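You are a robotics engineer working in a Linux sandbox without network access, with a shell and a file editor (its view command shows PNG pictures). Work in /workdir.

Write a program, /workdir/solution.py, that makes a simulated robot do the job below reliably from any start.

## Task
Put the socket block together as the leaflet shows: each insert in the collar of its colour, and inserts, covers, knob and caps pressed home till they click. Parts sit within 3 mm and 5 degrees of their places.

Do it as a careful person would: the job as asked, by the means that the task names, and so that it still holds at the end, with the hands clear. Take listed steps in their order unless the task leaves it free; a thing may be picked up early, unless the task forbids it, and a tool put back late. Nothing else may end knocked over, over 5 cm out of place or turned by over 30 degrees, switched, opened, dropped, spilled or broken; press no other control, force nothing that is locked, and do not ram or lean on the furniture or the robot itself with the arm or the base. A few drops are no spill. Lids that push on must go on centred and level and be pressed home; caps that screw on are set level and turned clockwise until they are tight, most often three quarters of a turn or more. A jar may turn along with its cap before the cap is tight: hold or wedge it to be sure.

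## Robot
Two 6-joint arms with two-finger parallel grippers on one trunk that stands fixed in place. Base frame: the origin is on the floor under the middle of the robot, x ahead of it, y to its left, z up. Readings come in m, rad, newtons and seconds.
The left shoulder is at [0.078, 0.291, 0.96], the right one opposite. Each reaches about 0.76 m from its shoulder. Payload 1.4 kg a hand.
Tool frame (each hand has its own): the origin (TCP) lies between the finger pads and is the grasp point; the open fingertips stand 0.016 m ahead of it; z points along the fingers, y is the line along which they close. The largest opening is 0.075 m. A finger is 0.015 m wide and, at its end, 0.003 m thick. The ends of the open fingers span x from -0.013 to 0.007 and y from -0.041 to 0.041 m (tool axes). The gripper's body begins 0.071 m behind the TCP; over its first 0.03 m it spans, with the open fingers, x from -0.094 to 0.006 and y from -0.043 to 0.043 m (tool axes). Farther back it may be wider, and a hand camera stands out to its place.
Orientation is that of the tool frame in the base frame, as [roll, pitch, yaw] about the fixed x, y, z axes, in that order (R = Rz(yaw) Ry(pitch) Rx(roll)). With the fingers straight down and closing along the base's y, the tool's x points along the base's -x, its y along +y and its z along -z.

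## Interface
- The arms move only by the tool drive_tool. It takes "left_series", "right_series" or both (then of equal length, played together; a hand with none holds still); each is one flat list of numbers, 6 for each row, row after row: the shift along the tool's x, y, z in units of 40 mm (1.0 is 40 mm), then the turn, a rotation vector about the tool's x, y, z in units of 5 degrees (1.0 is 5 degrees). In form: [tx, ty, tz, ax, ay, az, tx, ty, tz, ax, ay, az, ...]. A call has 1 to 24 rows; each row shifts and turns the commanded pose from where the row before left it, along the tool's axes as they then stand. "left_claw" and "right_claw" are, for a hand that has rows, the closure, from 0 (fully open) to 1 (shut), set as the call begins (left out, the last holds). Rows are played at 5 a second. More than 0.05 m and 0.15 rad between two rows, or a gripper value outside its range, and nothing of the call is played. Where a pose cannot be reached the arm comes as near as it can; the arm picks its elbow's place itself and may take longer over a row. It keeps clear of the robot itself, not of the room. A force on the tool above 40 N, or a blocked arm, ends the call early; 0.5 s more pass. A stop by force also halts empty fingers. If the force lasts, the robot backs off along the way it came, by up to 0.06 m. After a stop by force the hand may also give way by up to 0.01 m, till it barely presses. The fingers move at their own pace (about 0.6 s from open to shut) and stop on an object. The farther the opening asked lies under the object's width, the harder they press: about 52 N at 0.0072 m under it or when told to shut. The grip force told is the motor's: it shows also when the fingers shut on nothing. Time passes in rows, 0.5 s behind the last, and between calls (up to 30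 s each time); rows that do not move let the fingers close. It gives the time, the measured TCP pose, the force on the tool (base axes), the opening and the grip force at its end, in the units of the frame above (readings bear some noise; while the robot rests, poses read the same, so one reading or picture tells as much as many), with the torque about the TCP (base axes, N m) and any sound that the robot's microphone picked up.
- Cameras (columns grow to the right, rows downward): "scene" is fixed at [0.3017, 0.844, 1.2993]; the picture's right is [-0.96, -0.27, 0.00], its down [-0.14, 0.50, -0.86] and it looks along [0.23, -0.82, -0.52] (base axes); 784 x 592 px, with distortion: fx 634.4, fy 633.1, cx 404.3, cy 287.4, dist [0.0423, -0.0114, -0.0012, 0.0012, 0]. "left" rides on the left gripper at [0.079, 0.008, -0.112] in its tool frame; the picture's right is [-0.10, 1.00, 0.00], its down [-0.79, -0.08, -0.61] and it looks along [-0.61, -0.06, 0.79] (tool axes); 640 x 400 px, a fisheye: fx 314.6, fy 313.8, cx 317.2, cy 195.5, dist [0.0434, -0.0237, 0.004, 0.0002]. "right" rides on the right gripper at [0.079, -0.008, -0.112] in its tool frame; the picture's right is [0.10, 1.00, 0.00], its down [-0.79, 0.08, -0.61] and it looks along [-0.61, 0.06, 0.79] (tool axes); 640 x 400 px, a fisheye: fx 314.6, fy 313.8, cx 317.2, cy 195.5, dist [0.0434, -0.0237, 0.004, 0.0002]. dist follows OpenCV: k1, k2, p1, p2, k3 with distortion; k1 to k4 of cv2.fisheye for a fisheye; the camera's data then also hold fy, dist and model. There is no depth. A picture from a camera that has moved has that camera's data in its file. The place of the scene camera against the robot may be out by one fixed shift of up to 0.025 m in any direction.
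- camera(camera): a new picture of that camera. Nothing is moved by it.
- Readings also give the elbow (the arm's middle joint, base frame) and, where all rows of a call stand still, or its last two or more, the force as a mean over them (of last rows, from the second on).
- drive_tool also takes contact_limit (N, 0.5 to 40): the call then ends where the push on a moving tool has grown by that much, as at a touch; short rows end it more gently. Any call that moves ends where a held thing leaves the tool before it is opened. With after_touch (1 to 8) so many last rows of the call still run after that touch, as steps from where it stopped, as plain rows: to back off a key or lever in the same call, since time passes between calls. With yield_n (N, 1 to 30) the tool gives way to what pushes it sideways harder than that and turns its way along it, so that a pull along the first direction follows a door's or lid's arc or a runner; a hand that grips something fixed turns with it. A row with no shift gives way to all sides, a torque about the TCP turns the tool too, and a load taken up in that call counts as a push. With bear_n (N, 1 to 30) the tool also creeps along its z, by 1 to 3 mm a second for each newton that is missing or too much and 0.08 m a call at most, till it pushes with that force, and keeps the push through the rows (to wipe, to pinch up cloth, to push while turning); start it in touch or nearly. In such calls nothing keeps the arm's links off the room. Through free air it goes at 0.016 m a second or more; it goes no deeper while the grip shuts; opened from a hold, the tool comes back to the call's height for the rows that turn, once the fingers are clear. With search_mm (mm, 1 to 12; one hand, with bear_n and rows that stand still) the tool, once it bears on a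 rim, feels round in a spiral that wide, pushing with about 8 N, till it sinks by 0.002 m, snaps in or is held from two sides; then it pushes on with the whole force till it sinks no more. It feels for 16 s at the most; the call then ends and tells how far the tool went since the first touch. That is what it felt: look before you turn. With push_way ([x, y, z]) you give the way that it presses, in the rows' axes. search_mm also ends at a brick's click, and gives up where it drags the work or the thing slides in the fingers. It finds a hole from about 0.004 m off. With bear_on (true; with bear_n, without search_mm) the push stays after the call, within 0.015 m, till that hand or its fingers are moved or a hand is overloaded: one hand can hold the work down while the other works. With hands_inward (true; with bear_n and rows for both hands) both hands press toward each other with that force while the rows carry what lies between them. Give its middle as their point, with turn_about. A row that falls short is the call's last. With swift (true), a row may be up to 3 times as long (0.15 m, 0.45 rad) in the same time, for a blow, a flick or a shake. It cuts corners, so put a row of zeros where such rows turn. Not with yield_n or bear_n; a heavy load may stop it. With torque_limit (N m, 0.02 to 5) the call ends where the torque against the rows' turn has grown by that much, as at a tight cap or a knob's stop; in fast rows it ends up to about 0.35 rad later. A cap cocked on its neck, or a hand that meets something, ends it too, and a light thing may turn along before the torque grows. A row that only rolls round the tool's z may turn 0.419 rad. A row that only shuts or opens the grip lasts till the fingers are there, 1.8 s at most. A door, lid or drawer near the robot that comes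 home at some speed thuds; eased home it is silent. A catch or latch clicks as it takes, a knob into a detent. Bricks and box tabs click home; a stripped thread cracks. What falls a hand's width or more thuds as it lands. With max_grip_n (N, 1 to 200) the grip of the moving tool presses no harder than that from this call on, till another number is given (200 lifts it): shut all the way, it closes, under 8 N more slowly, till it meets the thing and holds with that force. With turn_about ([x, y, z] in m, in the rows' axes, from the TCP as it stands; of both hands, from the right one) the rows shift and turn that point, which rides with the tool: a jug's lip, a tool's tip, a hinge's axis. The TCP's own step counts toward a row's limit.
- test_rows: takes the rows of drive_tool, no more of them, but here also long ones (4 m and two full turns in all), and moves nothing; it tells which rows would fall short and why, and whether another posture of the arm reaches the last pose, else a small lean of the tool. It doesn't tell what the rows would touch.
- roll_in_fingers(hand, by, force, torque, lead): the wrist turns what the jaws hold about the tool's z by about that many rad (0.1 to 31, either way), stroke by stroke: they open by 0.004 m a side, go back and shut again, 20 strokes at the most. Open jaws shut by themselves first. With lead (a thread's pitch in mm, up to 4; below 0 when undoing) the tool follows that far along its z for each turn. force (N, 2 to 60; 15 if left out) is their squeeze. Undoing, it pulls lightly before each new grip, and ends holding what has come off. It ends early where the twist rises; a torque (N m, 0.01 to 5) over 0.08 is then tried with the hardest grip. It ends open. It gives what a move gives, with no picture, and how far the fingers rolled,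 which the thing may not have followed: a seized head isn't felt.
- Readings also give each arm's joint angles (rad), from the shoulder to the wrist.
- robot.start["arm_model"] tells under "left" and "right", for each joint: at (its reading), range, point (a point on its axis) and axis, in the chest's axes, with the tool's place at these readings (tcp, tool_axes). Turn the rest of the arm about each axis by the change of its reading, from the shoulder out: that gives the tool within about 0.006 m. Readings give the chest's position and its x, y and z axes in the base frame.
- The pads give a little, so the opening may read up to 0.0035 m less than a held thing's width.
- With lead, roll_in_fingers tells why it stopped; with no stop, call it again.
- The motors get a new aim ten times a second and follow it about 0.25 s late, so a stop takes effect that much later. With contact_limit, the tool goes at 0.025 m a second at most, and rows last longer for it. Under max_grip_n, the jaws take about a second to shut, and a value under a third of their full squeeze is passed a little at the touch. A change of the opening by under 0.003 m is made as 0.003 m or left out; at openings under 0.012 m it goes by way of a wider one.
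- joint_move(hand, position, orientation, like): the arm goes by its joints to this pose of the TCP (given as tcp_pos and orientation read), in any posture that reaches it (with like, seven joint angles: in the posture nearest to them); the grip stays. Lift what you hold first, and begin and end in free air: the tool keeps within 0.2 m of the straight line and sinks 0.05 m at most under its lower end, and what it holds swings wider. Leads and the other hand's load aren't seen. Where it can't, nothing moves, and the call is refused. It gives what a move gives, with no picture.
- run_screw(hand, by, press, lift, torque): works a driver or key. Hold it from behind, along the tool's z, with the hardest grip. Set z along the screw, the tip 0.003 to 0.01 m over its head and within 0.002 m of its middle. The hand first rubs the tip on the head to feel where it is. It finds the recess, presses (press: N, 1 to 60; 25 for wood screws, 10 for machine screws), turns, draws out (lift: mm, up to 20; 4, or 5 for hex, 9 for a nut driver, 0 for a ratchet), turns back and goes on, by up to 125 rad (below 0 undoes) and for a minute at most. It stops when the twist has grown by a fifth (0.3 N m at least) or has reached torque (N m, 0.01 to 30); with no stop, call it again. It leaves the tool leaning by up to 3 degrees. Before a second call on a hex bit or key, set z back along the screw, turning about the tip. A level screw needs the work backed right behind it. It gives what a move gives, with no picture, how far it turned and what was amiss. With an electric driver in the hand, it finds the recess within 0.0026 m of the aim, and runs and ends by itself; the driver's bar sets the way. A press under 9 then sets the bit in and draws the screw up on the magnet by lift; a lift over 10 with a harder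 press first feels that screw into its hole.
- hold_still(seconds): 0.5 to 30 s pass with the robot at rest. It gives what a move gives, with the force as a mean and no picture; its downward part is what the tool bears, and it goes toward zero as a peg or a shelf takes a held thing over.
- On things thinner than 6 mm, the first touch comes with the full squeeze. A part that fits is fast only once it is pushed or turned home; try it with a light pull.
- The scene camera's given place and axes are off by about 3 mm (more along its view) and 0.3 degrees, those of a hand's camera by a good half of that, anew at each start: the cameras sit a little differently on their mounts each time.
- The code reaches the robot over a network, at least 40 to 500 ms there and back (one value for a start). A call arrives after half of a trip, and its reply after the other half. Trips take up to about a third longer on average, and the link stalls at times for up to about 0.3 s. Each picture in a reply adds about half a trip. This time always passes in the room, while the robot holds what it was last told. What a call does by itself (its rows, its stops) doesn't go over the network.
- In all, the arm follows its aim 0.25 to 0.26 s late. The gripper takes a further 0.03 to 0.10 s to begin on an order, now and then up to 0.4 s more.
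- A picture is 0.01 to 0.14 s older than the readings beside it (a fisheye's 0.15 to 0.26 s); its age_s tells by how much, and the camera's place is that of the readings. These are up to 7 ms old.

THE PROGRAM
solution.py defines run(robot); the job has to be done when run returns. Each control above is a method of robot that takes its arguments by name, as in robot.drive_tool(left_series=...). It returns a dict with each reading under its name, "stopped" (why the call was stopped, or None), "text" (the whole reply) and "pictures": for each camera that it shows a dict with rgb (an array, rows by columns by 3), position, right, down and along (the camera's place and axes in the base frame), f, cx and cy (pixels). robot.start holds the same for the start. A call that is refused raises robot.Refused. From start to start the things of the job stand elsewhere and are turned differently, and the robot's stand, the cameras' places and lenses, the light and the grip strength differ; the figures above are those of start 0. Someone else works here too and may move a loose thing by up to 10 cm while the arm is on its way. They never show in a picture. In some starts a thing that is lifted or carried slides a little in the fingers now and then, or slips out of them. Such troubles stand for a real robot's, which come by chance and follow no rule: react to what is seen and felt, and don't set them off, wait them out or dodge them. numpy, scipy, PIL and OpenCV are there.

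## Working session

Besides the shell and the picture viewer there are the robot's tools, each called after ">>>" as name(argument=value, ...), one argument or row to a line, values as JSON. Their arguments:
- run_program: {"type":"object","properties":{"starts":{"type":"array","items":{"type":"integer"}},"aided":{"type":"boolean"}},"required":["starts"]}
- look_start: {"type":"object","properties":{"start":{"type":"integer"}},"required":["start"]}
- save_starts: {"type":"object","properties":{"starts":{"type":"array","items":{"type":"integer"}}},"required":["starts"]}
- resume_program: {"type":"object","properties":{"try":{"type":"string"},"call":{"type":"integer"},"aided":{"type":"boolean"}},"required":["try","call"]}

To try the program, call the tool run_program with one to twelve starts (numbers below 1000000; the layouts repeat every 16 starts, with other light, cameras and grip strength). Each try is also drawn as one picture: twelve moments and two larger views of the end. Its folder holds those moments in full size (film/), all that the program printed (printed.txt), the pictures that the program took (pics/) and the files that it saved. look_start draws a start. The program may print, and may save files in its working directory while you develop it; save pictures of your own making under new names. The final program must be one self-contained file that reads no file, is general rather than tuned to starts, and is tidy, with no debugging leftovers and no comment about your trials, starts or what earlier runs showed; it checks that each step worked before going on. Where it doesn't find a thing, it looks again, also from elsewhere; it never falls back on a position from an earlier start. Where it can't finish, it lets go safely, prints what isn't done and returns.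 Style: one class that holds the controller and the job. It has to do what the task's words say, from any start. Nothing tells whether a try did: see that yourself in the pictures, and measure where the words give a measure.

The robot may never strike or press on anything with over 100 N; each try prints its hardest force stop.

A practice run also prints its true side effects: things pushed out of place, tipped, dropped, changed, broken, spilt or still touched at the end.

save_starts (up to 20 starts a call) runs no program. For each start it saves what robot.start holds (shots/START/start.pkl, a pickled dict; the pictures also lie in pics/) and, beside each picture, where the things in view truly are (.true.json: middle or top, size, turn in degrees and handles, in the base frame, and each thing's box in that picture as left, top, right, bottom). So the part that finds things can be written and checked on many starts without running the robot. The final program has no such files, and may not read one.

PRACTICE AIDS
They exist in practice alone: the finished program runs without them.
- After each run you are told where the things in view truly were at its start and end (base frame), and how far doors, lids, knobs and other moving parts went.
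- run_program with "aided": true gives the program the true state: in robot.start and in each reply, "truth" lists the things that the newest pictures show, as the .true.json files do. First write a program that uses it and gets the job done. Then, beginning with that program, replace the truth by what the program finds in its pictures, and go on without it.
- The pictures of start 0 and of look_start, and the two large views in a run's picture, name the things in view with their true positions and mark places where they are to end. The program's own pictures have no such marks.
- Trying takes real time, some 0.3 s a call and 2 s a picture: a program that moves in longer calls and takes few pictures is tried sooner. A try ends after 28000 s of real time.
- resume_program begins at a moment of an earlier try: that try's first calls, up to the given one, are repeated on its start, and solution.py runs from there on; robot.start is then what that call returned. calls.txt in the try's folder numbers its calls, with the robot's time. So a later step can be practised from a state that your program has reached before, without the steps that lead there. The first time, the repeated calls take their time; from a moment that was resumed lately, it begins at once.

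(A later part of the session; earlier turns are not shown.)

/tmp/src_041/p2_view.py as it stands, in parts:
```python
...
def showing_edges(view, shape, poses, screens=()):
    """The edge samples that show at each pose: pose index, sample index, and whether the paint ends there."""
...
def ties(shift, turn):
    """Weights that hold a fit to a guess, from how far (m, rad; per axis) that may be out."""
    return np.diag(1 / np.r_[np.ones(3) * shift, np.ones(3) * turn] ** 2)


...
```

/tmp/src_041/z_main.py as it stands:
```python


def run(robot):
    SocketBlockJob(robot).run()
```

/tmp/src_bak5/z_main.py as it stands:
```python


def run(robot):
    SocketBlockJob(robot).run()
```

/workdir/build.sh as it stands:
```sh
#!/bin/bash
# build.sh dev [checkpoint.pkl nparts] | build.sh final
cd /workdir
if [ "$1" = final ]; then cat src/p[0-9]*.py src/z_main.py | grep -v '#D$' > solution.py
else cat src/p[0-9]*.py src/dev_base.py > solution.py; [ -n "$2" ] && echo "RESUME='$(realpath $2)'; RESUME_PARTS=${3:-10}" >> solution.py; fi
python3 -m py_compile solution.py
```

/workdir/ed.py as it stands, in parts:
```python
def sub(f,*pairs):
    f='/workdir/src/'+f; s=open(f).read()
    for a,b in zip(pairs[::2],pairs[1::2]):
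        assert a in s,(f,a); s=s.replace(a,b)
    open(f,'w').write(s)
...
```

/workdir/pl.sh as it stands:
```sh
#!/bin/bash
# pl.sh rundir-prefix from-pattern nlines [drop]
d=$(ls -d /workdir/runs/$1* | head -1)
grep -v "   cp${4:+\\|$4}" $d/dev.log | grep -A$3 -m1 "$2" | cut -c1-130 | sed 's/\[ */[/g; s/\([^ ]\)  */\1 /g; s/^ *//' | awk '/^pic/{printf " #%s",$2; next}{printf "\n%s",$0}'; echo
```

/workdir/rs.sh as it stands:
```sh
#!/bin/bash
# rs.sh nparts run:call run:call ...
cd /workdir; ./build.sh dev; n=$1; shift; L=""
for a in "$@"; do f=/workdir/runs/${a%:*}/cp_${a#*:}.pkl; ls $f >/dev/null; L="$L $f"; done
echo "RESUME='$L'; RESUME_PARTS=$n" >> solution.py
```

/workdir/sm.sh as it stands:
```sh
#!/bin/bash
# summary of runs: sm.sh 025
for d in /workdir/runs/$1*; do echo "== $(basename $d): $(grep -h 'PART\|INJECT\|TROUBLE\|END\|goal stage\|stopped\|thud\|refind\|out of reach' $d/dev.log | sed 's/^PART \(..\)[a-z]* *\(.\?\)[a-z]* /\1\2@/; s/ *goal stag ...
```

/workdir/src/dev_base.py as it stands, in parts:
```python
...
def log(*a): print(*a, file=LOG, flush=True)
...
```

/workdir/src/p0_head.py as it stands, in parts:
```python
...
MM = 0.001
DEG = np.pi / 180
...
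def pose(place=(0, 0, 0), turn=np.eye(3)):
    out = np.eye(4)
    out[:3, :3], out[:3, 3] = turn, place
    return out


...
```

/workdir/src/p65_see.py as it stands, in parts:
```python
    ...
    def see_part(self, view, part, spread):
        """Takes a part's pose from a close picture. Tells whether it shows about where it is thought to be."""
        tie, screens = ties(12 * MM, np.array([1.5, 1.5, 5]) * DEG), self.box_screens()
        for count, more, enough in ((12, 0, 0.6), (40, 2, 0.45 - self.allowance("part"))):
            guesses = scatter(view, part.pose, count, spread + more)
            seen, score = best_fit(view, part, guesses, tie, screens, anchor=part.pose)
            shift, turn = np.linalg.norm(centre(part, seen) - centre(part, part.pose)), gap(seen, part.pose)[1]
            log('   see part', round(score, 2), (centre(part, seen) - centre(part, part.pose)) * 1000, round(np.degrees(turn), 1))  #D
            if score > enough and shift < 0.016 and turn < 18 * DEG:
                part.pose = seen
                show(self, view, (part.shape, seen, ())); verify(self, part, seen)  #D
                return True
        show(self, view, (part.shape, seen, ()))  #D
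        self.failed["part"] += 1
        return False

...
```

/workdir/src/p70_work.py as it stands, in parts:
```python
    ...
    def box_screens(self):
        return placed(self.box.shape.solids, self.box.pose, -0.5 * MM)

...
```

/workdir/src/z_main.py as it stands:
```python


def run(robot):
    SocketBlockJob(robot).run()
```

```bash
cd /workdir && ./pl.sh 048_start87 "PART" 50; cat pv.py; ./pl.sh 047_start85 "PART" 10
```

```text
PART frame 225 #227
inspect 0.73 [1.9 3.4 1.5] tilt 16 True
truth [2.9 -1.9 3.2] tilt 16 16 yaw 0
plan frame 1.67 1.67 2.0 0.016 0 0
arm left width 0.018000000000000002 lean 29 fitting True
see part 0.91 [-1.8 3.2 3.6] 0.2 #229
truth [2.7 -5.4 3.0] tilt 16 16 yaw 0
see part 0.0 [0.0 0.0 0.0] 0.0
see part 0.54 [-13.6 8.7 12.5] 0.0 #231
TROUBLE it was not where it had been 233 #235
inspect 0.73 [0.1 3.2 0.3] tilt 16 True
truth [2.9 -2.2 3.2] tilt 16 16 yaw 0
plan frame 4.57 4.57 4.89 0.016 0 0
arm left width 0.018000000000000002 lean 29 fitting True
see part 0.9 [-1.3 3.0 3.2] 0.2 #237
truth [3.0 -5.6 2.8] tilt 16 16 yaw 0
see part 0.5 [-14.2 9.8 12.9] 0.1
see part 0.39 [16.4 -5.4 12.0] 3.8 #239
TROUBLE it was not where it had been 241 #243
inspect 0.73 [-0.3 3.3 0.3] tilt 16 True
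truth [2.7 -2.3 3.0] tilt 16 16 yaw 0
plan frame 7.51 7.51 7.84 0.016 0 0
arm left width 0.018000000000000002 lean 29 fitting True
see part 0.89 [-1.4 3.3 3.5] 0.3 #245
truth [2.8 -5.5 2.7] tilt 16 16 yaw 0
see part 0.0 [0.0 0.0 0.0] 0.0
see part 0.48 [1.0 -9.0 16.8] 5.3 #247
TROUBLE it was not where it had been 249 #251
inspect 0.74 [-0.2 3.8 0.2] tilt 16 True
truth [2.6 -1.7 3.0] tilt 16 16 yaw 0
plan frame 10.48 10.48 10.81 0.016 0 0
arm left width 0.018000000000000002 lean 29 fitting True
see part 0.89 [-1.2 2.1 3.4] 0.4 #253
truth [2.8 -5.7 2.8] tilt 16 16 yaw 0
see part 0.0 [0.0 0.0 0.0] 0.0
see part 0.47 [2.6 -8.5 15.4] 5.2 #255
TROUBLE it was not where it had been 257 #259
inspect 0.74 [0.0 3.4 0.2] tilt 16 True
# pv.py run n n n ... : pictures with fit dots
from off import *
import glob
st,S=load(sorted(glob.glob('runs/'+sys.argv[1]+'*'))[0])
ims=[]
for a in sys.argv[2:]:
    n=int(a.rstrip('r')); s=[s for s in S if s.n==n][0]
    im=cv2.resize(s.pic['rgb'][:,:,::-1],None,fx=1.2,fy=1.2,interpolation=cv2.INTER_CUBIC); im=(255*(im/255.)**.7).astype(np.uint8)
    for e,col in zip((s.extra or []) if not a.endswith('r') else [],[(0,255,0),(255,0,255),(0,255,255),(255,255,0)]):
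        for d in e['dots']:
            for u in d[::1+len(d)//400]: cv2.circle(im,(int((u[0]+.5)*4.8-2),int((u[1]+.5)*4.8-2)),3,col,-1,cv2.LINE_AA,2)
    im=im[::-1,::-1].copy(); cv2.putText(im,str(n),(5,25),0,.8,(0,0,255),2); ims.append(im)
if len(ims)%2: ims.append(ims[0]*0)
cv2.imwrite('v/s.png',np.vstack([np.hstack(ims[k:k+2]) for k in range(0,len(ims),2)]))

PART switch cover 233 #235
inspect 0.62 [-2.9 1.1 2.8] tilt 179 True
truth [5.0 -4.3 2.8] tilt 179 180 yaw 0
TROUBLE no grip takes it to its place 235 #237
inspect 0.65 [-3.4 3.0 2.5] tilt 179 True
truth [5.0 -5.0 2.5] tilt 179 180 yaw 0
TROUBLE no grip takes it to its place 237 #239
inspect 0.64 [-3.5 3.3 3.0] tilt 179 True
```

```bash
cd /workdir && python3 pv.py 048_start87 227 229 231 239
```

```text
(no output)
```

View /workdir/v/s.png

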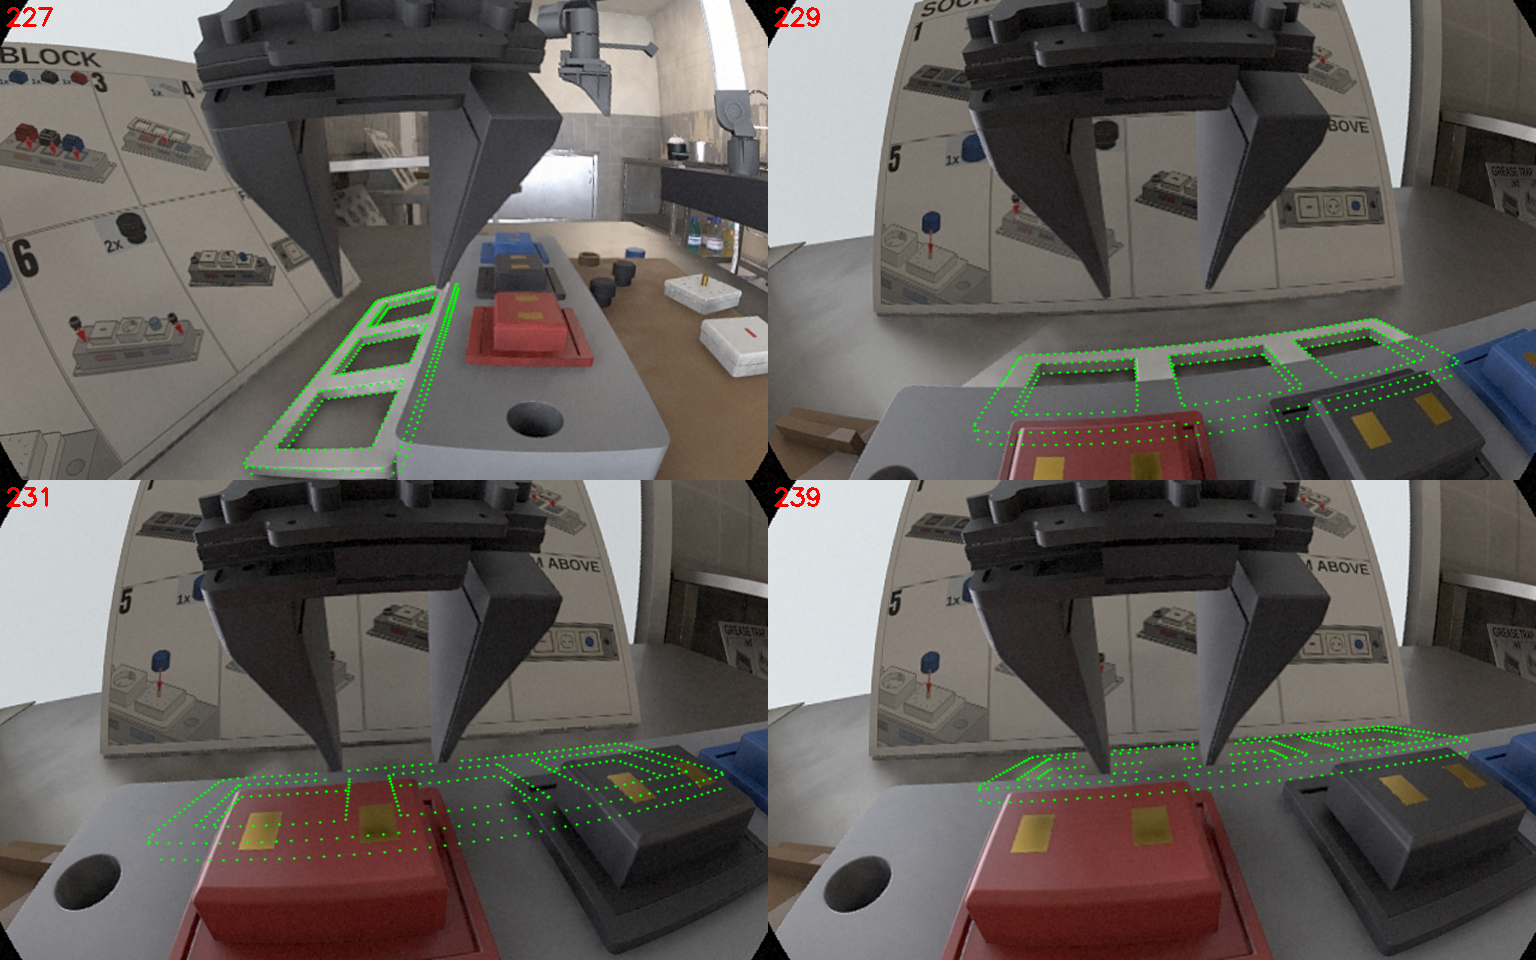

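```bash
cd /workdir && cat src/p2_view.py; cat ed.py
```

```text
# ---------------------------------------------------------------- matching shapes in a hand camera's picture

def ray_hits(solids, points, eye, grow=0.0):
    """Whether a solid lies between each point and the eye, and whether one lies behind the point."""
    starts, runs = (p.reshape(-1, 3).T.astype(np.float32) for p in (points, eye - points))
    before, behind = np.zeros((2, starts.shape[1]), bool)
    for planes in solids:
        planes = planes.astype(np.float32)
        slope = planes[:, :3] @ runs
        slope[np.abs(slope) < 1e-9] = 1e-9
        cut = (np.float32(grow) - planes[:, 3:] - planes[:, :3] @ starts) / slope
        far = np.copysign(np.float32(1e9), slope)
        enter, leave = np.minimum(cut, -far).max(0), np.maximum(cut, -far).min(0)
        before |= np.maximum(enter, 0) < np.minimum(leave, 1)
        behind |= enter < np.minimum(leave, 0)
    return before.reshape(points.shape[:-1]), behind.reshape(points.shape[:-1])


def placed(solids, p, grow=0.0):
    """Convex solids carried into the outer frame by pose p."""
    return [(planes - [0, 0, 0, grow]) @ inv(p) for planes in solids]


def camera_pose(picture):
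    axes = np.array([picture[k] for k in ("right", "down", "along")], float).T
    return pose(picture["position"], Rotation.from_matrix(axes).as_matrix())


def make_view(picture, **facts):
    raw = picture["rgb"].astype(np.float32)
    fine = cv2.GaussianBlur(raw, (0, 0), 0.8)
    return Record(rgb=picture["rgb"], fine=fine, soft=cv2.GaussianBlur(raw, (0, 0), 1.5),
                  burnt=cv2.erode((fine.min(-1) > 244).astype(np.float32), np.ones((5, 5))),
                  dist=np.array(picture["dist"], float), level=float(np.median(fine[:200])) + 4,
                  focal=np.array([picture["f"], picture["fy"]]), centre=np.array([picture["cx"], picture["cy"]]),
                  grain=max(0.5, 2.2 * float(np.median(np.abs(np.diff(fine[:150], axis=1))))), **facts)


def mount_view(view, camera, screens=()):
    """Gives a view the pose of its camera, and the solids that stand in its way."""
    view.eye, view.axes, view.screens = camera[:3, 3], camera[:3, :3], list(screens)
    return view


def bent(view, angle):
    k, square = view.dist, angle * angle
    return angle * (1 + square * (k[0] + square * (k[1] + square * (k[2] + square * k[3]))))


def pixels(view, points):
    local = (points - view.eye) @ view.axes
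    off = np.hypot(local[..., 0], local[..., 1]) + 1e-12
    angle = np.minimum(np.arctan2(off, local[..., 2]), 1.5)
    return local[..., :2] * (bent(view, angle) / off)[..., None] * view.focal + view.centre


def in_picture(view, where, margin=4):
    size = np.array(view.rgb.shape[1::-1])
    return ((where > margin) & (where < size - margin)).all(-1) & (np.linalg.norm(where - view.centre, axis=-1) < 345)


def sample(image, where):
    flat = where.reshape(-1, 2).astype(np.float32)
    grid = np.resize(flat, (len(flat) // 512 + 1, 512, 2))
    values = cv2.remap(image, grid, None, cv2.INTER_LINEAR, borderMode=cv2.BORDER_REPLICATE)
    values = values.reshape(grid.shape[0] * 512, -1)
    return values[:len(flat)].reshape(*where.shape[:-1], values.shape[1])


def turned(poses, h, vectors):
    return np.einsum("nij,nj->ni", poses[h, :3, :3], vectors)


def eye_in(view, poses):
    return np.einsum("hji,hj->hi", poses[:, :3, :3], view.eye - poses[:, :3, 3])


def showing_edges(view, shape, poses, screens=()):
    """The edge samples that show at each pose: pose index, sample index, and whether the paint ends there."""
    eye = eye_in(view, poses)
    sight = unit(eye[:, None] - shape.at)
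    one, two = np.sum(sight * shape.face1, -1), np.sum(sight * shape.face2, -1)
    border = (one > 0) != (two > 0)
    shows = border | shape.sharp & (np.minimum(one, two) > 0.1) | shape.flat & (one > 0.12)
    h, i = np.nonzero(shows & (np.abs(np.sum(sight * shape.along, -1)) < 0.97))
    hidden, backed = ray_hits(shape.solids, shape.at[i], eye[h], -0.25 * MM)
    points = turned(poses, h, shape.at[i]) + poses[h, :3, 3]
    hidden |= ray_hits(view.screens + list(screens), points, view.eye)[0]
    where = pixels(view, points)
    keep = ~hidden & in_picture(view, where) & (sample(view.burnt, where)[:, 0] < 0.5)
    painted = shape.flat[i] | border[h, i] & (~backed | (shape.paint[i] != shape.paint[0]))
    return h[keep], i[keep], painted[keep]


def match_edges(view, shape, poses, h, i, painted, reach):
    """Seeks each sample's edge up to `reach` pixels to its sides: how far off it is, and how sure."""
    points = turned(poses, h, shape.at[i]) + poses[h, :3, 3]
    along = turned(poses, h, shape.along[i])
    across = unit(np.cross(points - view.eye, along))
    across *= np.where(np.sum(across * turned(poses, h, shape.outward[i]), 1) < 0, -1, 1)[:, None]
    here = pixels(view, points)
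    way = (pixels(view, points + 0.1 * MM * across) - here) / (0.1 * MM)
    lag = 2 if reach > 4 else 4
    steps = np.arange(-reach - 1, reach + 1.01, 2 / lag)
    line = here[:, None] + steps[:, None] * unit(way)[:, None]
    if reach > 4:
        colour = sample(view.soft, line)
    else:
        side = unit(pixels(view, points + 0.1 * MM * along) - here)[:, None]
        colour = sum(sample(view.fine, line + k * side) for k in (-2, 0, 2)) / 3
    fall = colour[:, :-lag] - colour[:, lag:]
    agree = np.einsum("nsc,nc->ns", fall, TONES[shape.paint[i]] * painted[:, None])
    size = np.sqrt(np.einsum("nsc,nsc->ns", fall, fall))
    size = np.maximum(size + 1.5 * np.minimum(agree, 0), 0) + np.maximum(agree, 0)
    size /= 2 * view.grain + 0.04 * colour.mean((1, 2))[:, None]
    steps = steps[lag // 2 + 1:-lag // 2 - 1]
    left, mid, right = size[:, :-2], size[:, 1:-1], size[:, 2:]
    sure = np.where((mid >= left) & (mid > right), mid * mid / (mid * mid + 2.0), 0)
    sure *= (mid / (size.max(1, keepdims=True) + 1e-6)) ** 0.35
    best = np.arange(len(h)), np.argmax(sure * np.exp(-0.5 * (steps / (0.6 * reach)) ** 2), 1)
    between = (right[best] - left[best]) / (2 * mid[best] - left[best] - right[best] + 1e-6)
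    return points, across * np.linalg.norm(way, axis=1)[:, None], steps[best[1]] + np.clip(between, -1, 1) / lag, sure[best]


def matches(views, shape, poses, reach, screens):
    """For all edge samples that show: pose and sample index, paint flag, place, pixels per metre across, offset, trust."""
    showing = [(view, showing_edges(view, shape, poses, screens)) for view in views]
    found = [edges + match_edges(view, shape, poses, *edges, reach) for view, edges in showing if len(edges[0])]
    return [np.concatenate(column) for column in zip(*found)]


def ties(shift, turn):
    """Weights that hold a fit to a guess, from how far (m, rad; per axis) that may be out."""
    return np.diag(1 / np.r_[np.ones(3) * shift, np.ones(3) * turn] ** 2)


def fit(views, shape, poses, reaches=(8, 6, 4, 3, 2, 2), tie=ties(10 * MM, 15 * DEG), screens=(), anchor=None):
    """Moves each pose till the shape's edges lie on those of the picture; it is tied to the anchor, or else to its start."""
    poses = np.array(poses, float).reshape(-1, 4, 4)
    first = poses.copy() if anchor is None else np.broadcast_to(anchor, poses.shape)
    for reach in reaches:
        found = matches(views, shape, poses, reach, screens)
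        if not found:
            break
        h, _, _, points, across, off, sure = found
        pivots = carry(poses, shape.middle[None])[:, 0]
        rows = np.c_[across, np.cross(points - pivots[h], across)]
        drift = np.c_[pivots - carry(first, shape.middle[None])[:, 0],
                      Rotation.from_matrix(poses[:, :3, :3] @ np.swapaxes(first[:, :3, :3], 1, 2)).as_rotvec()]
        member = csr_matrix((np.ones(len(h)), (h, np.arange(len(h)))), shape=(len(poses), len(h)))
        step, spread = np.zeros((len(poses), 6)), 0.25 * reach
        for width in (3, 1.5, 1):
            rest = (off - np.sum(rows * step[h], 1)) / (width * spread)
            weighted = rows * (sure / (1 + rest ** 2) ** 2 / (2 * spread) ** 2)[:, None]
            normal = (member @ (weighted[:, :, None] * rows[:, None]).reshape(-1, 36)).reshape(-1, 6, 6) + tie
            step = np.linalg.solve(normal, (member @ (weighted * off[:, None]) - drift @ tie)[..., None])[..., 0]
        poses[:, :3, :3] = Rotation.from_rotvec(step[:, 3:]).as_matrix() @ poses[:, :3, :3]
        poses[:, :3, 3] = pivots + step[:, :3] - poses[:, :3, :3] @ shape.middle
    return poses


def support(views, shape, poses, screens=(), tight=1.0):
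    """For each pose, the share of its showing edges that the picture bears out, and how many show."""
    poses = np.array(poses, float).reshape(-1, 4, 4)
    found = matches(views, shape, poses, 3, screens)
    if not found:
        return np.zeros((2, len(poses)))
    h, i, painted, _, _, off, sure = found
    weight = np.where(painted, 1.0 + shape.flat[i], 0.5)
    total = np.bincount(h, weight, len(poses))
    borne = np.bincount(h, weight * sure * np.exp(-0.5 * (off / tight) ** 2), len(poses))
    return borne / (total + 2), total


def scatter(view, guess, count, spread):
    """A guess, and others like it that are out by some `spread` degrees as the camera sees them."""
    turns = Rotation.from_rotvec(np.random.default_rng(count).normal(0, spread * DEG, (count, 3))).as_matrix()
    return np.array([guess] + [pose(view.eye, turn) @ pose(-view.eye) @ guess for turn in turns])


def merit(view, shape, poses, screens=()):
    """For each pose, by how many edge samples the picture bears it out better than chance would."""
    shares, counts = support([view], shape, poses, screens)
    return counts * (shares - 0.3)


def best_fit(view, thing, guesses, tie=ties(15 * MM, 6 * DEG), screens=(), reaches=(12, 8, 6, 4, 3), anchor=None):
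    """The pose that the picture bears out best, starting from these guesses, and how well it does."""
    poses = fit([view], thing.rough, guesses, reaches, tie, screens, anchor)
    best = poses[merit(view, thing.rough, poses, screens).argmax()]
    best = fit([view], thing.shape, best, (3, 2, 2, 2), tie, screens, anchor)
    return best[0], support([view], thing.shape, best, screens)[0][0]
def sub(f,*pairs):
    f='/workdir/src/'+f; s=open(f).read()
    for a,b in zip(pairs[::2],pairs[1::2]):
        assert a in s,(f,a); s=s.replace(a,b)
    open(f,'w').write(s)
def between(f,start,end,new):
    f='/workdir/src/'+f; s=open(f).read(); i=s.index(start); j=s.index(end,i) if end else len(s)
    open(f,'w').write(s[:i]+new+s[j:])
```

```bash
cd /workdir && cat src/p3_find.py
```

```text
# ---------------------------------------------------------------- finding things by their paint

TABLE_TOP, BOARD_THICK = 0.74, 0.012
CELL = 3 * MM
SURE = 0.36  # a score that makes it needless to seek a part further
FIELD = np.stack(np.meshgrid(np.arange(0.16, 0.78, CELL), np.arange(-0.54, 0.58, CELL), [TABLE_TOP]), -1)[:, :, 0]


def paint_shares(view, colours):
    """How well each colour passes for each of the paints, from 0 to 1."""
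    r, g, b = np.moveaxis(np.log(colours + 4), -1, 0)
    light, tint = np.log((colours.mean(-1) + 4) / view.level), np.abs(r - b - 0.1)
    margins = [1 + 0 * r, np.minimum(r - g, r - 2 * g + b) - 0.25, b - r - 0.2, np.minimum(-0.25 * light - 0.08, 0.45 - tint),
               np.minimum(0.4 * light - 0.1, 0.25 - tint), g - b - 0.2, np.minimum(light + 0.9, 0.3 - tint),
               np.minimum(r - b - 0.38, 0.55 - r + g)]
    return 0.5 + 0.5 * np.tanh(np.stack(margins, -1) / 0.12)


def in_sight(view, points, screens=()):
    return in_picture(view, pixels(view, points)) & ~ray_hits(view.screens + list(screens), points, view.eye)[0]


def edginess(view):
    """A picture of how near each pixel is to an edge, from 0 to 1."""
    light = view.soft.mean(-1)
    slope = np.hypot(*np.gradient(light)) / (0.4 * view.grain + 0.015 * light)
    return cv2.GaussianBlur(slope ** 2 / (slope ** 2 + 1), (0, 0), 2)


def overhead(views, surface, screens=()):
    """A map of the paints on a surface over the field, as the views show it on average; for no paint, of its edges."""
    total, weights = 0, 0.1
    for view in views:
        where = pixels(view, surface)
        shares = paint_shares(view, sample(view.soft, where))
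        shares[..., PLAIN] = sample(edginess(view), where)[..., 0]
        shows = cv2.resize(in_sight(view, surface[::3, ::3], screens).astype(np.float32), surface.shape[1::-1]) > 0.99
        weight = (shows * np.minimum(0.35 / np.linalg.norm(surface - view.eye, axis=-1), 1) ** 3)[..., None]
        total, weights = total + weight * shares, weights + weight
    usual = np.median((total / weights)[weights[..., 0] > 0.3], axis=0) if np.max(weights) > 0.3 else 0
    return ((total + 0.1 * usual) / weights).astype(np.float32)


def likely_places(paints, paint, shape, count, allowed=1.0):
    """The cells of a map where a patch of paint, or a loop of edges, has about the shape's outline; best first, each
    with its yaw."""
    radius = np.linalg.norm(shape.half[:2])
    smear = 0.3 * shape.half[2] + CELL * (paint == PLAIN)
    reach = np.arange(-int(radius / CELL) - 10, int(radius / CELL) + 11) * CELL
    cells = np.stack(np.meshgrid(reach, reach, [-0.01]), -1)[:, :, 0]
    core, inner, between, outer = (ray_hits(shape.solids, cells, 100 * EZ, grow)[0]
                                   for grow in (-smear, smear, 2 * smear, 2 * smear + 9 * MM))
    inner, ring = inner & ~(core & (paint == PLAIN)), outer & ~between
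    stencil = (inner / inner.sum() - ring / max(ring.sum(), inner.sum())).astype(np.float32)
    yaws = np.arange(0, 180, min(0.012 / radius / DEG, 30))
    turns = [cv2.getRotationMatrix2D((len(reach) // 2,) * 2, -yaw, 1) for yaw in yaws]
    fits = np.array([cv2.filter2D(paints[..., paint], -1, cv2.warpAffine(stencil, turn, stencil.shape))
                     for turn in turns])
    best = fits.max(0) * allowed
    places = []
    while len(places) < count and best.max() > 0.06:
        cell = np.unravel_index(best.argmax(), best.shape)
        places.append((cell, yaws[fits[:, cell[0], cell[1]].argmax()]))
        best[np.linalg.norm(FIELD - FIELD[cell], axis=-1) < max(radius, 0.025)] = 0
    return places


def box_guesses(view):
    """Poses of the box that put its red and blue collars on patches of those colours."""
    surface = FIELD + (BOARD_THICK + COLLAR_TOP * MM) * EZ
    paints, patches = overhead([view], surface), []
    for paint in (RED, BLUE):
        stats = cv2.connectedComponentsWithStats((paints[..., paint] > 0.3).astype(np.uint8))[2][1:]
        patches.append([surface[y + high // 2, x + wide // 2] for x, y, wide, high, area in stats if area > 10])
    return [pose((red + blue) / 2, swing(EX, unit(blue - red))) @ pose(-COLLAR_TOP * MM * EZ)
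            for red, blue in itertools.product(*patches) if abs(np.linalg.norm(blue - red) - 2 * PITCH * MM) < 0.025]


def paint_match(view, shape, poses, screens=()):
    """For each pose, how well the picture has the shape's paint at its spots."""
    eye = eye_in(view, poses)
    h, i = np.nonzero(np.sum(unit(eye[:, None] - shape.spot_at) * shape.spot_face, -1) > 0.2)
    points = turned(poses, h, shape.spot_at[i]) + poses[h, :3, 3]
    shows = in_sight(view, points, screens) & ~ray_hits(shape.solids, shape.spot_at[i], eye[h], -0.25 * MM)[0]
    shaded = (shape.paint[0] == WHITE) & (turned(poses, h, shape.spot_face[i])[:, 2] < 0.7)
    shares = paint_shares(view, sample(view.fine, pixels(view, points)))
    right = np.where(shaded, shares[:, GREY], shares[:, shape.paint[0]])
    return np.bincount(h, shows * right, len(poses)) / (np.bincount(h, shows, len(poses)) + 0.2)


def evidence(view, thing, shape, poses, screens=()):
    """For each pose, how much of the picture speaks for the thing lying so, and the most that could."""
    shares, counts = support([view], shape, poses, screens)
    lean = np.max([poses[:, 2, :3] @ rest[2, :3] for rest in thing.rests], axis=0)
    usual = 1 - 0.05 * (1 - poses[:, 2, 2]) - 0.08 * np.minimum((1 - lean) / 0.03, 1)
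    return counts * (shares - 0.3) / 0.7 * np.sqrt(paint_match(view, shape, poses, screens)) * usual, counts


def resting(shape, turn, spot):
    """The pose of a shape that lies turned this way with its middle over a spot of the floor."""
    middle = turn[:3, :3] @ shape.middle
    return moved(turn, spot - [middle[0], middle[1], (shape.points @ turn[2, :3]).min()])


def lies(part, spot, yaw):
    """The ways in which a part may lie over a spot. The frame only lies flat, but may be mistaken by a window."""
    if len(part.rests) == 1:
        flat = resting(part.shape, spin(EZ, yaw), spot + 0.008 * EZ)
        return np.array([flat @ pose(windows * PITCH * MM * EX) for windows in (0, -1, 1)])
    return np.array([resting(part.shape, spin(EZ, yaw + more) @ rest, spot) for rest in part.rests
                     for more in range(0, 1 if part.round and rest[2, 2] ** 2 > 0.5 else 180, 30)])


def centre(thing, p):
    return p[:3, :3] @ thing.shape.middle + p[:3, 3]


def jostled(shape, poses, count, shift, degrees):
    """Each pose as it is and, `count` in all, shifted and tilted at random about the shape's middle."""
    out = np.repeat(poses, count, 0)
    noise = np.random.default_rng(len(out)).normal(size=(len(out), 6)) * np.r_[shift, shift, shift / 2, [degrees * DEG] * 3]
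    noise[::count] = 0
    middles = carry(out, shape.middle[None])[:, 0] + noise[:, :3]
    out[:, :3, :3] = Rotation.from_rotvec(noise[:, 3:]).as_matrix() @ out[:, :3, :3]
    out[:, :3, 3] = middles - out[:, :3, :3] @ shape.middle
    return out


def search(view, thing, first, screens):
    """The few best poses of a thing in a view, each of another lie, from guesses that may be well out."""
    shape, tie = thing.rough, ties(np.array([15, 15, 4]) * MM, 12 * DEG)
    kept, guesses = np.zeros((0, 4, 4)), jostled(shape, first, 2, 6 * MM, 0)
    for wide in (True, False, False):
        poses = np.vstack([kept, fit([view], shape, guesses, (14, 12, 9, 5, 3) if wide else (8, 5, 3, 3), tie, screens)])
        poses = poses[np.argsort(-evidence(view, thing, shape, poses, screens)[0])]
        kept = []
        while len(poses) and len(kept) < 4:
            kept.append(poses[0])
            alike = np.einsum("hij,tij->ht", poses[:, :3, :3], (poses[0] @ thing.turns)[:, :3, :3]).max(1)
            poses = poses[alike < 1 + 2 * np.cos(25 * DEG)]
        kept = np.array(kept)
        guesses = jostled(shape, kept, 6, 3 * MM, 9)
        if wide:
            shift = (centre(thing, kept[0]) - centre(thing, first[0])) * [1, 1, 0]
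            overturned = [kept[0] @ pose(shape.middle) @ spin(EZ, yaw) @ rest @ pose(-shape.middle)
                          for rest in thing.rests for yaw in (0, 90)]
            guesses = np.vstack([guesses, pose(shift) @ first, overturned])
    return kept


def refit(view, thing, poses, screens):
    """Each of the poses, found elsewhere, as this view shows it best."""
    tie = ties(6 * MM, 4 * DEG)
    tries = fit([view], thing.rough, jostled(thing.rough, poses, 5, 3 * MM, 0), (6, 4, 3), tie, screens)
    best = evidence(view, thing, thing.rough, tries, screens)[0].reshape(len(poses), -1).argmax(1)
    return fit([view], thing.shape, tries[5 * np.arange(len(poses)) + best], (3, 2), tie, screens)


def recognise(views, thing, guesses, screens=()):
    """The pose near the guesses that the nearest views bear out best, with the evidence for it and its score."""
    spots = carry(guesses[0], thing.rough.spot_at)
    worth = np.array([in_sight(view, spots, screens).mean() ** 3 / np.linalg.norm(spots.mean(0) - view.eye) for view in views])
    chosen = [views[k] for k in np.argsort(-worth)[:3] if worth[k] >= 0.25 * worth.max()]
    poses = np.vstack([search(view, thing, guesses, screens) for view in chosen[:2]])
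    fits = np.array([refit(view, thing, poses, screens) for view in chosen])
    gains, counts = np.swapaxes([evidence(view, thing, thing.shape, p, screens) for view, p in zip(chosen, fits)], 0, 1)
    sunk = carry(guesses, thing.shape.points)[..., 2].min() - carry(fits, thing.shape.points)[..., 2].min(-1)
    gains *= 1 - np.clip((sunk - 3 * MM) / 0.02, 0, 0.4)
    k = gains.sum(0).argmax()
    weights = np.maximum(gains[:, k], 1) ** 2
    middle = np.average(carry(fits[:, k], thing.shape.middle[None])[:, 0], 0, weights)
    turn = Rotation.from_matrix(fits[:, k, :3, :3]).mean(weights).as_matrix()
    return Record(pose=pose(middle - turn @ thing.shape.middle, turn), gain=gains[:, k].mean(), eye=chosen[0].eye,
                  score=gains[:, k].sum() / (counts[:, k].sum() + 1))
```

```bash
cd /workdir && cat > /tmp/e.py <<'EOF'
from ed import *
sub('p65_see.py',
'''        """Takes a part's pose from a close picture. Tells whether it shows about where it is thought to be."""
        tie, screens = ties(12 * MM, np.array([1.5, 1.5, 5]) * DEG), self.box_screens()
''',
'''        """Takes a part's pose from a close picture, unless the box hides it. Tells whether it is about where it was."""
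        tie, screens = ties(12 * MM, np.array([1.5, 1.5, 5]) * DEG), self.box_screens()
        in_view, in_all = (len(showing_edges(view, part.shape, part.pose[None], hiders)[0]) for hiders in (screens, ()))
        if in_view < 0.25 * in_all:
            log('   hidden', in_view, in_all)  #D
            return True
''')
EOF
PYTHONPATH=. python3 /tmp/e.py && ./rs.sh 1 042_start87:225
```

```text
(no output)
```

>>> resume_program(
  try="042_start87",
  call=225,
  aided=true,
)

```text
start 87: the program ran to its end; ended at 544 s after 23 calls; force stops 0; side effects: none; picture: runs/050_start87/film.png
truly, at the start (base frame, m): wall box middle [0.525, 0.043, 0.777], turned -94.0 degrees; cover frame middle [0.48, 0.27, 0.765], turned -4.0 degrees; switch insert middle [0.444, 0.15, 0.773], turned -94.0 degrees; socket insert middle [0.456, -0.216, 0.767], turned 55.0 degrees; timer insert middle [0.341, -0.127, 0.773], turned 92.0 degrees; switch cover middle [0.354, 0.072, 0.76], turned -94.0 degrees; socket cover middle [0.312, 0.215, 0.76], turned -31.0 degrees; timer cover middle [0.33, -0.031, 0.764], turned -165.0 degrees; timer knob middle [0.328, -0.197, 0.748], turned -120.0 degrees; blanking cap middle [0.437, -0.032, 0.763], turned -4.0 degrees; blanking cap middle [0.396, -0.081, 0.763], turned 22.0 degrees; brown parts board middle [0.452, 0.064, 0.751], turned -94.0 degrees
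truly, at the end (base frame, m): wall box middle [0.524, 0.043, 0.777], turned -94.0 degrees; cover frame middle [0.524, 0.043, 0.802], turned -94.0 degrees; switch insert middle [0.53, 0.114, 0.792], turned -95.0 degrees; socket insert middle [0.524, 0.043, 0.793], turned 86.0 degrees; timer insert middle [0.519, -0.028, 0.793], turned -94.0 degrees; switch cover middle [0.354, 0.072, 0.76], turned -94.0 degrees; socket cover middle [0.311, 0.216, 0.76], turned -31.0 degrees; timer cover middle [0.33, -0.031, 0.764], turned -165.0 degrees; timer knob middle [0.328, -0.197, 0.748], turned -120.0 degrees; blanking cap middle [0.437, -0.032, 0.763], turned -4.0 degrees; blanking cap middle [0.396, -0.081, 0.763], turned 22.0 degrees; tart middle [0.516, 0.483, 0.754], turned 147.0 degrees; tart middle [0.516, 0.566, 0.754], turned 90.0 degrees; tart middle [0.6, 0.482, 0.754], turned -99.0 degrees; pizza box left front ear middle [0.481, 0.714, 0.741], turned to -0.0 degrees (shut 90.0, open 0.0); baking tray middle [0.6, 0.524, 0.744], turned 90.0 degrees
truly, parts that move: pizza box left front ear turns from 90 (shut) to 0 (open) degrees: -0 at the start, -0 to -0 on the way, -0 at the end
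```

```bash
cd /workdir; ./sm.sh 050 | cut -c1-600; ./pl.sh 050_start87 "PART" 60 'land'
```

```text
== 050_start87: fr@225 END ['socket cover', 'switch cover', 'ti  

PART frame 225 #227
inspect 0.73 [1.9 3.3 1.4] tilt 16 True
truth [2.8 -2.0 3.2] tilt 16 16 yaw 0
plan frame 1.66 1.66 1.99 0.016 0 0
arm left width 0.018000000000000002 lean 29 fitting True
see part 0.91 [-1.7 3.1 3.4] 0.1 #229
truth [2.7 -5.5 2.8] tilt 16 16 yaw 0
hidden 0 1132
closed 17.0 18.000000000000004
see held 0.81 [0.2 -0.0 1.1] [0.2 -0.3 0.3] #235
truth [3.3 -5.9 4.1] tilt 17 18 yaw -1
goal seat 0.3 [526.9 38.6 800.3]
see held 0.73 [-0.2 -0.0 0.1] [0.2 0.1 0.2] #237
truth [3.6 -4.5 1.1] tilt 0 1 yaw -1
see box 0.81 [0.2 -0.9 -1.1] [-0.1 -0.0 0.1] #237
see held 0.76 [0.1 0.1 0.1] [-0.0 -0.2 -0.1] #239
truth [4.1 -5.0 0.2] tilt 1 1 yaw -1
see box 0.81 [0.7 0.1 0.3] [-0.2 -0.2 -0.1] #239
at [0.0 0.2 -3.8] [0.1 0.1 0.1]
at [-0.7 0.1 -3.9] [0.0 0.1 0.0]
see box 0.82 [-0.0 0.7 -0.4] [-0.1 -0.2 -0.1] #242
see held 0.84 [0.3 0.0 -0.5] [0.1 0.1 0.1] #242
truth [3.2 -4.0 0.2] tilt 1 0 yaw -1
seat off [-0.1 -0.4 0.6] [-0.1 -0.0 -0.0]
press left 15 0.14
see box 0.74 [-1.2 -0.5 1.3] [-0.1 0.1 0.1] #247
sits 0.82 [0.0 0.1 0.1] #247
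seat off [0.0 0.1 0.1] [0.1 -0.1 0.1]
END ['socket cover', 'switch cover', 'timer cover', 'knob', 'cap', 'cap'] 248 544.1
```

```bash
cd /workdir && ./build.sh final && python3 lint.py; awk 'length>128' solution.py; grep -n "log(\|#D\|pickle\|open(" solution.py; wc -l solution.py; cp solution.py /tmp/final_051.py; rm -rf /tmp/src_051; cp -r src /tmp/src_051
```

```text
unused globals {'run'}
unused methods ['__init__']
unused fields set()
        self.play(arm, [self.bearing(arm, goal, 4 * rot(EZ * k * np.pi / 4) @ EX - 7 * EZ, tips[1]) for k in range(16)], free=False)
460:    r, g, b = np.moveaxis(np.log(colours + 4), -1, 0)
461:    light, tint = np.log((colours.mean(-1) + 4) / view.level), np.abs(r - b - 0.1)
1796 solution.py
```

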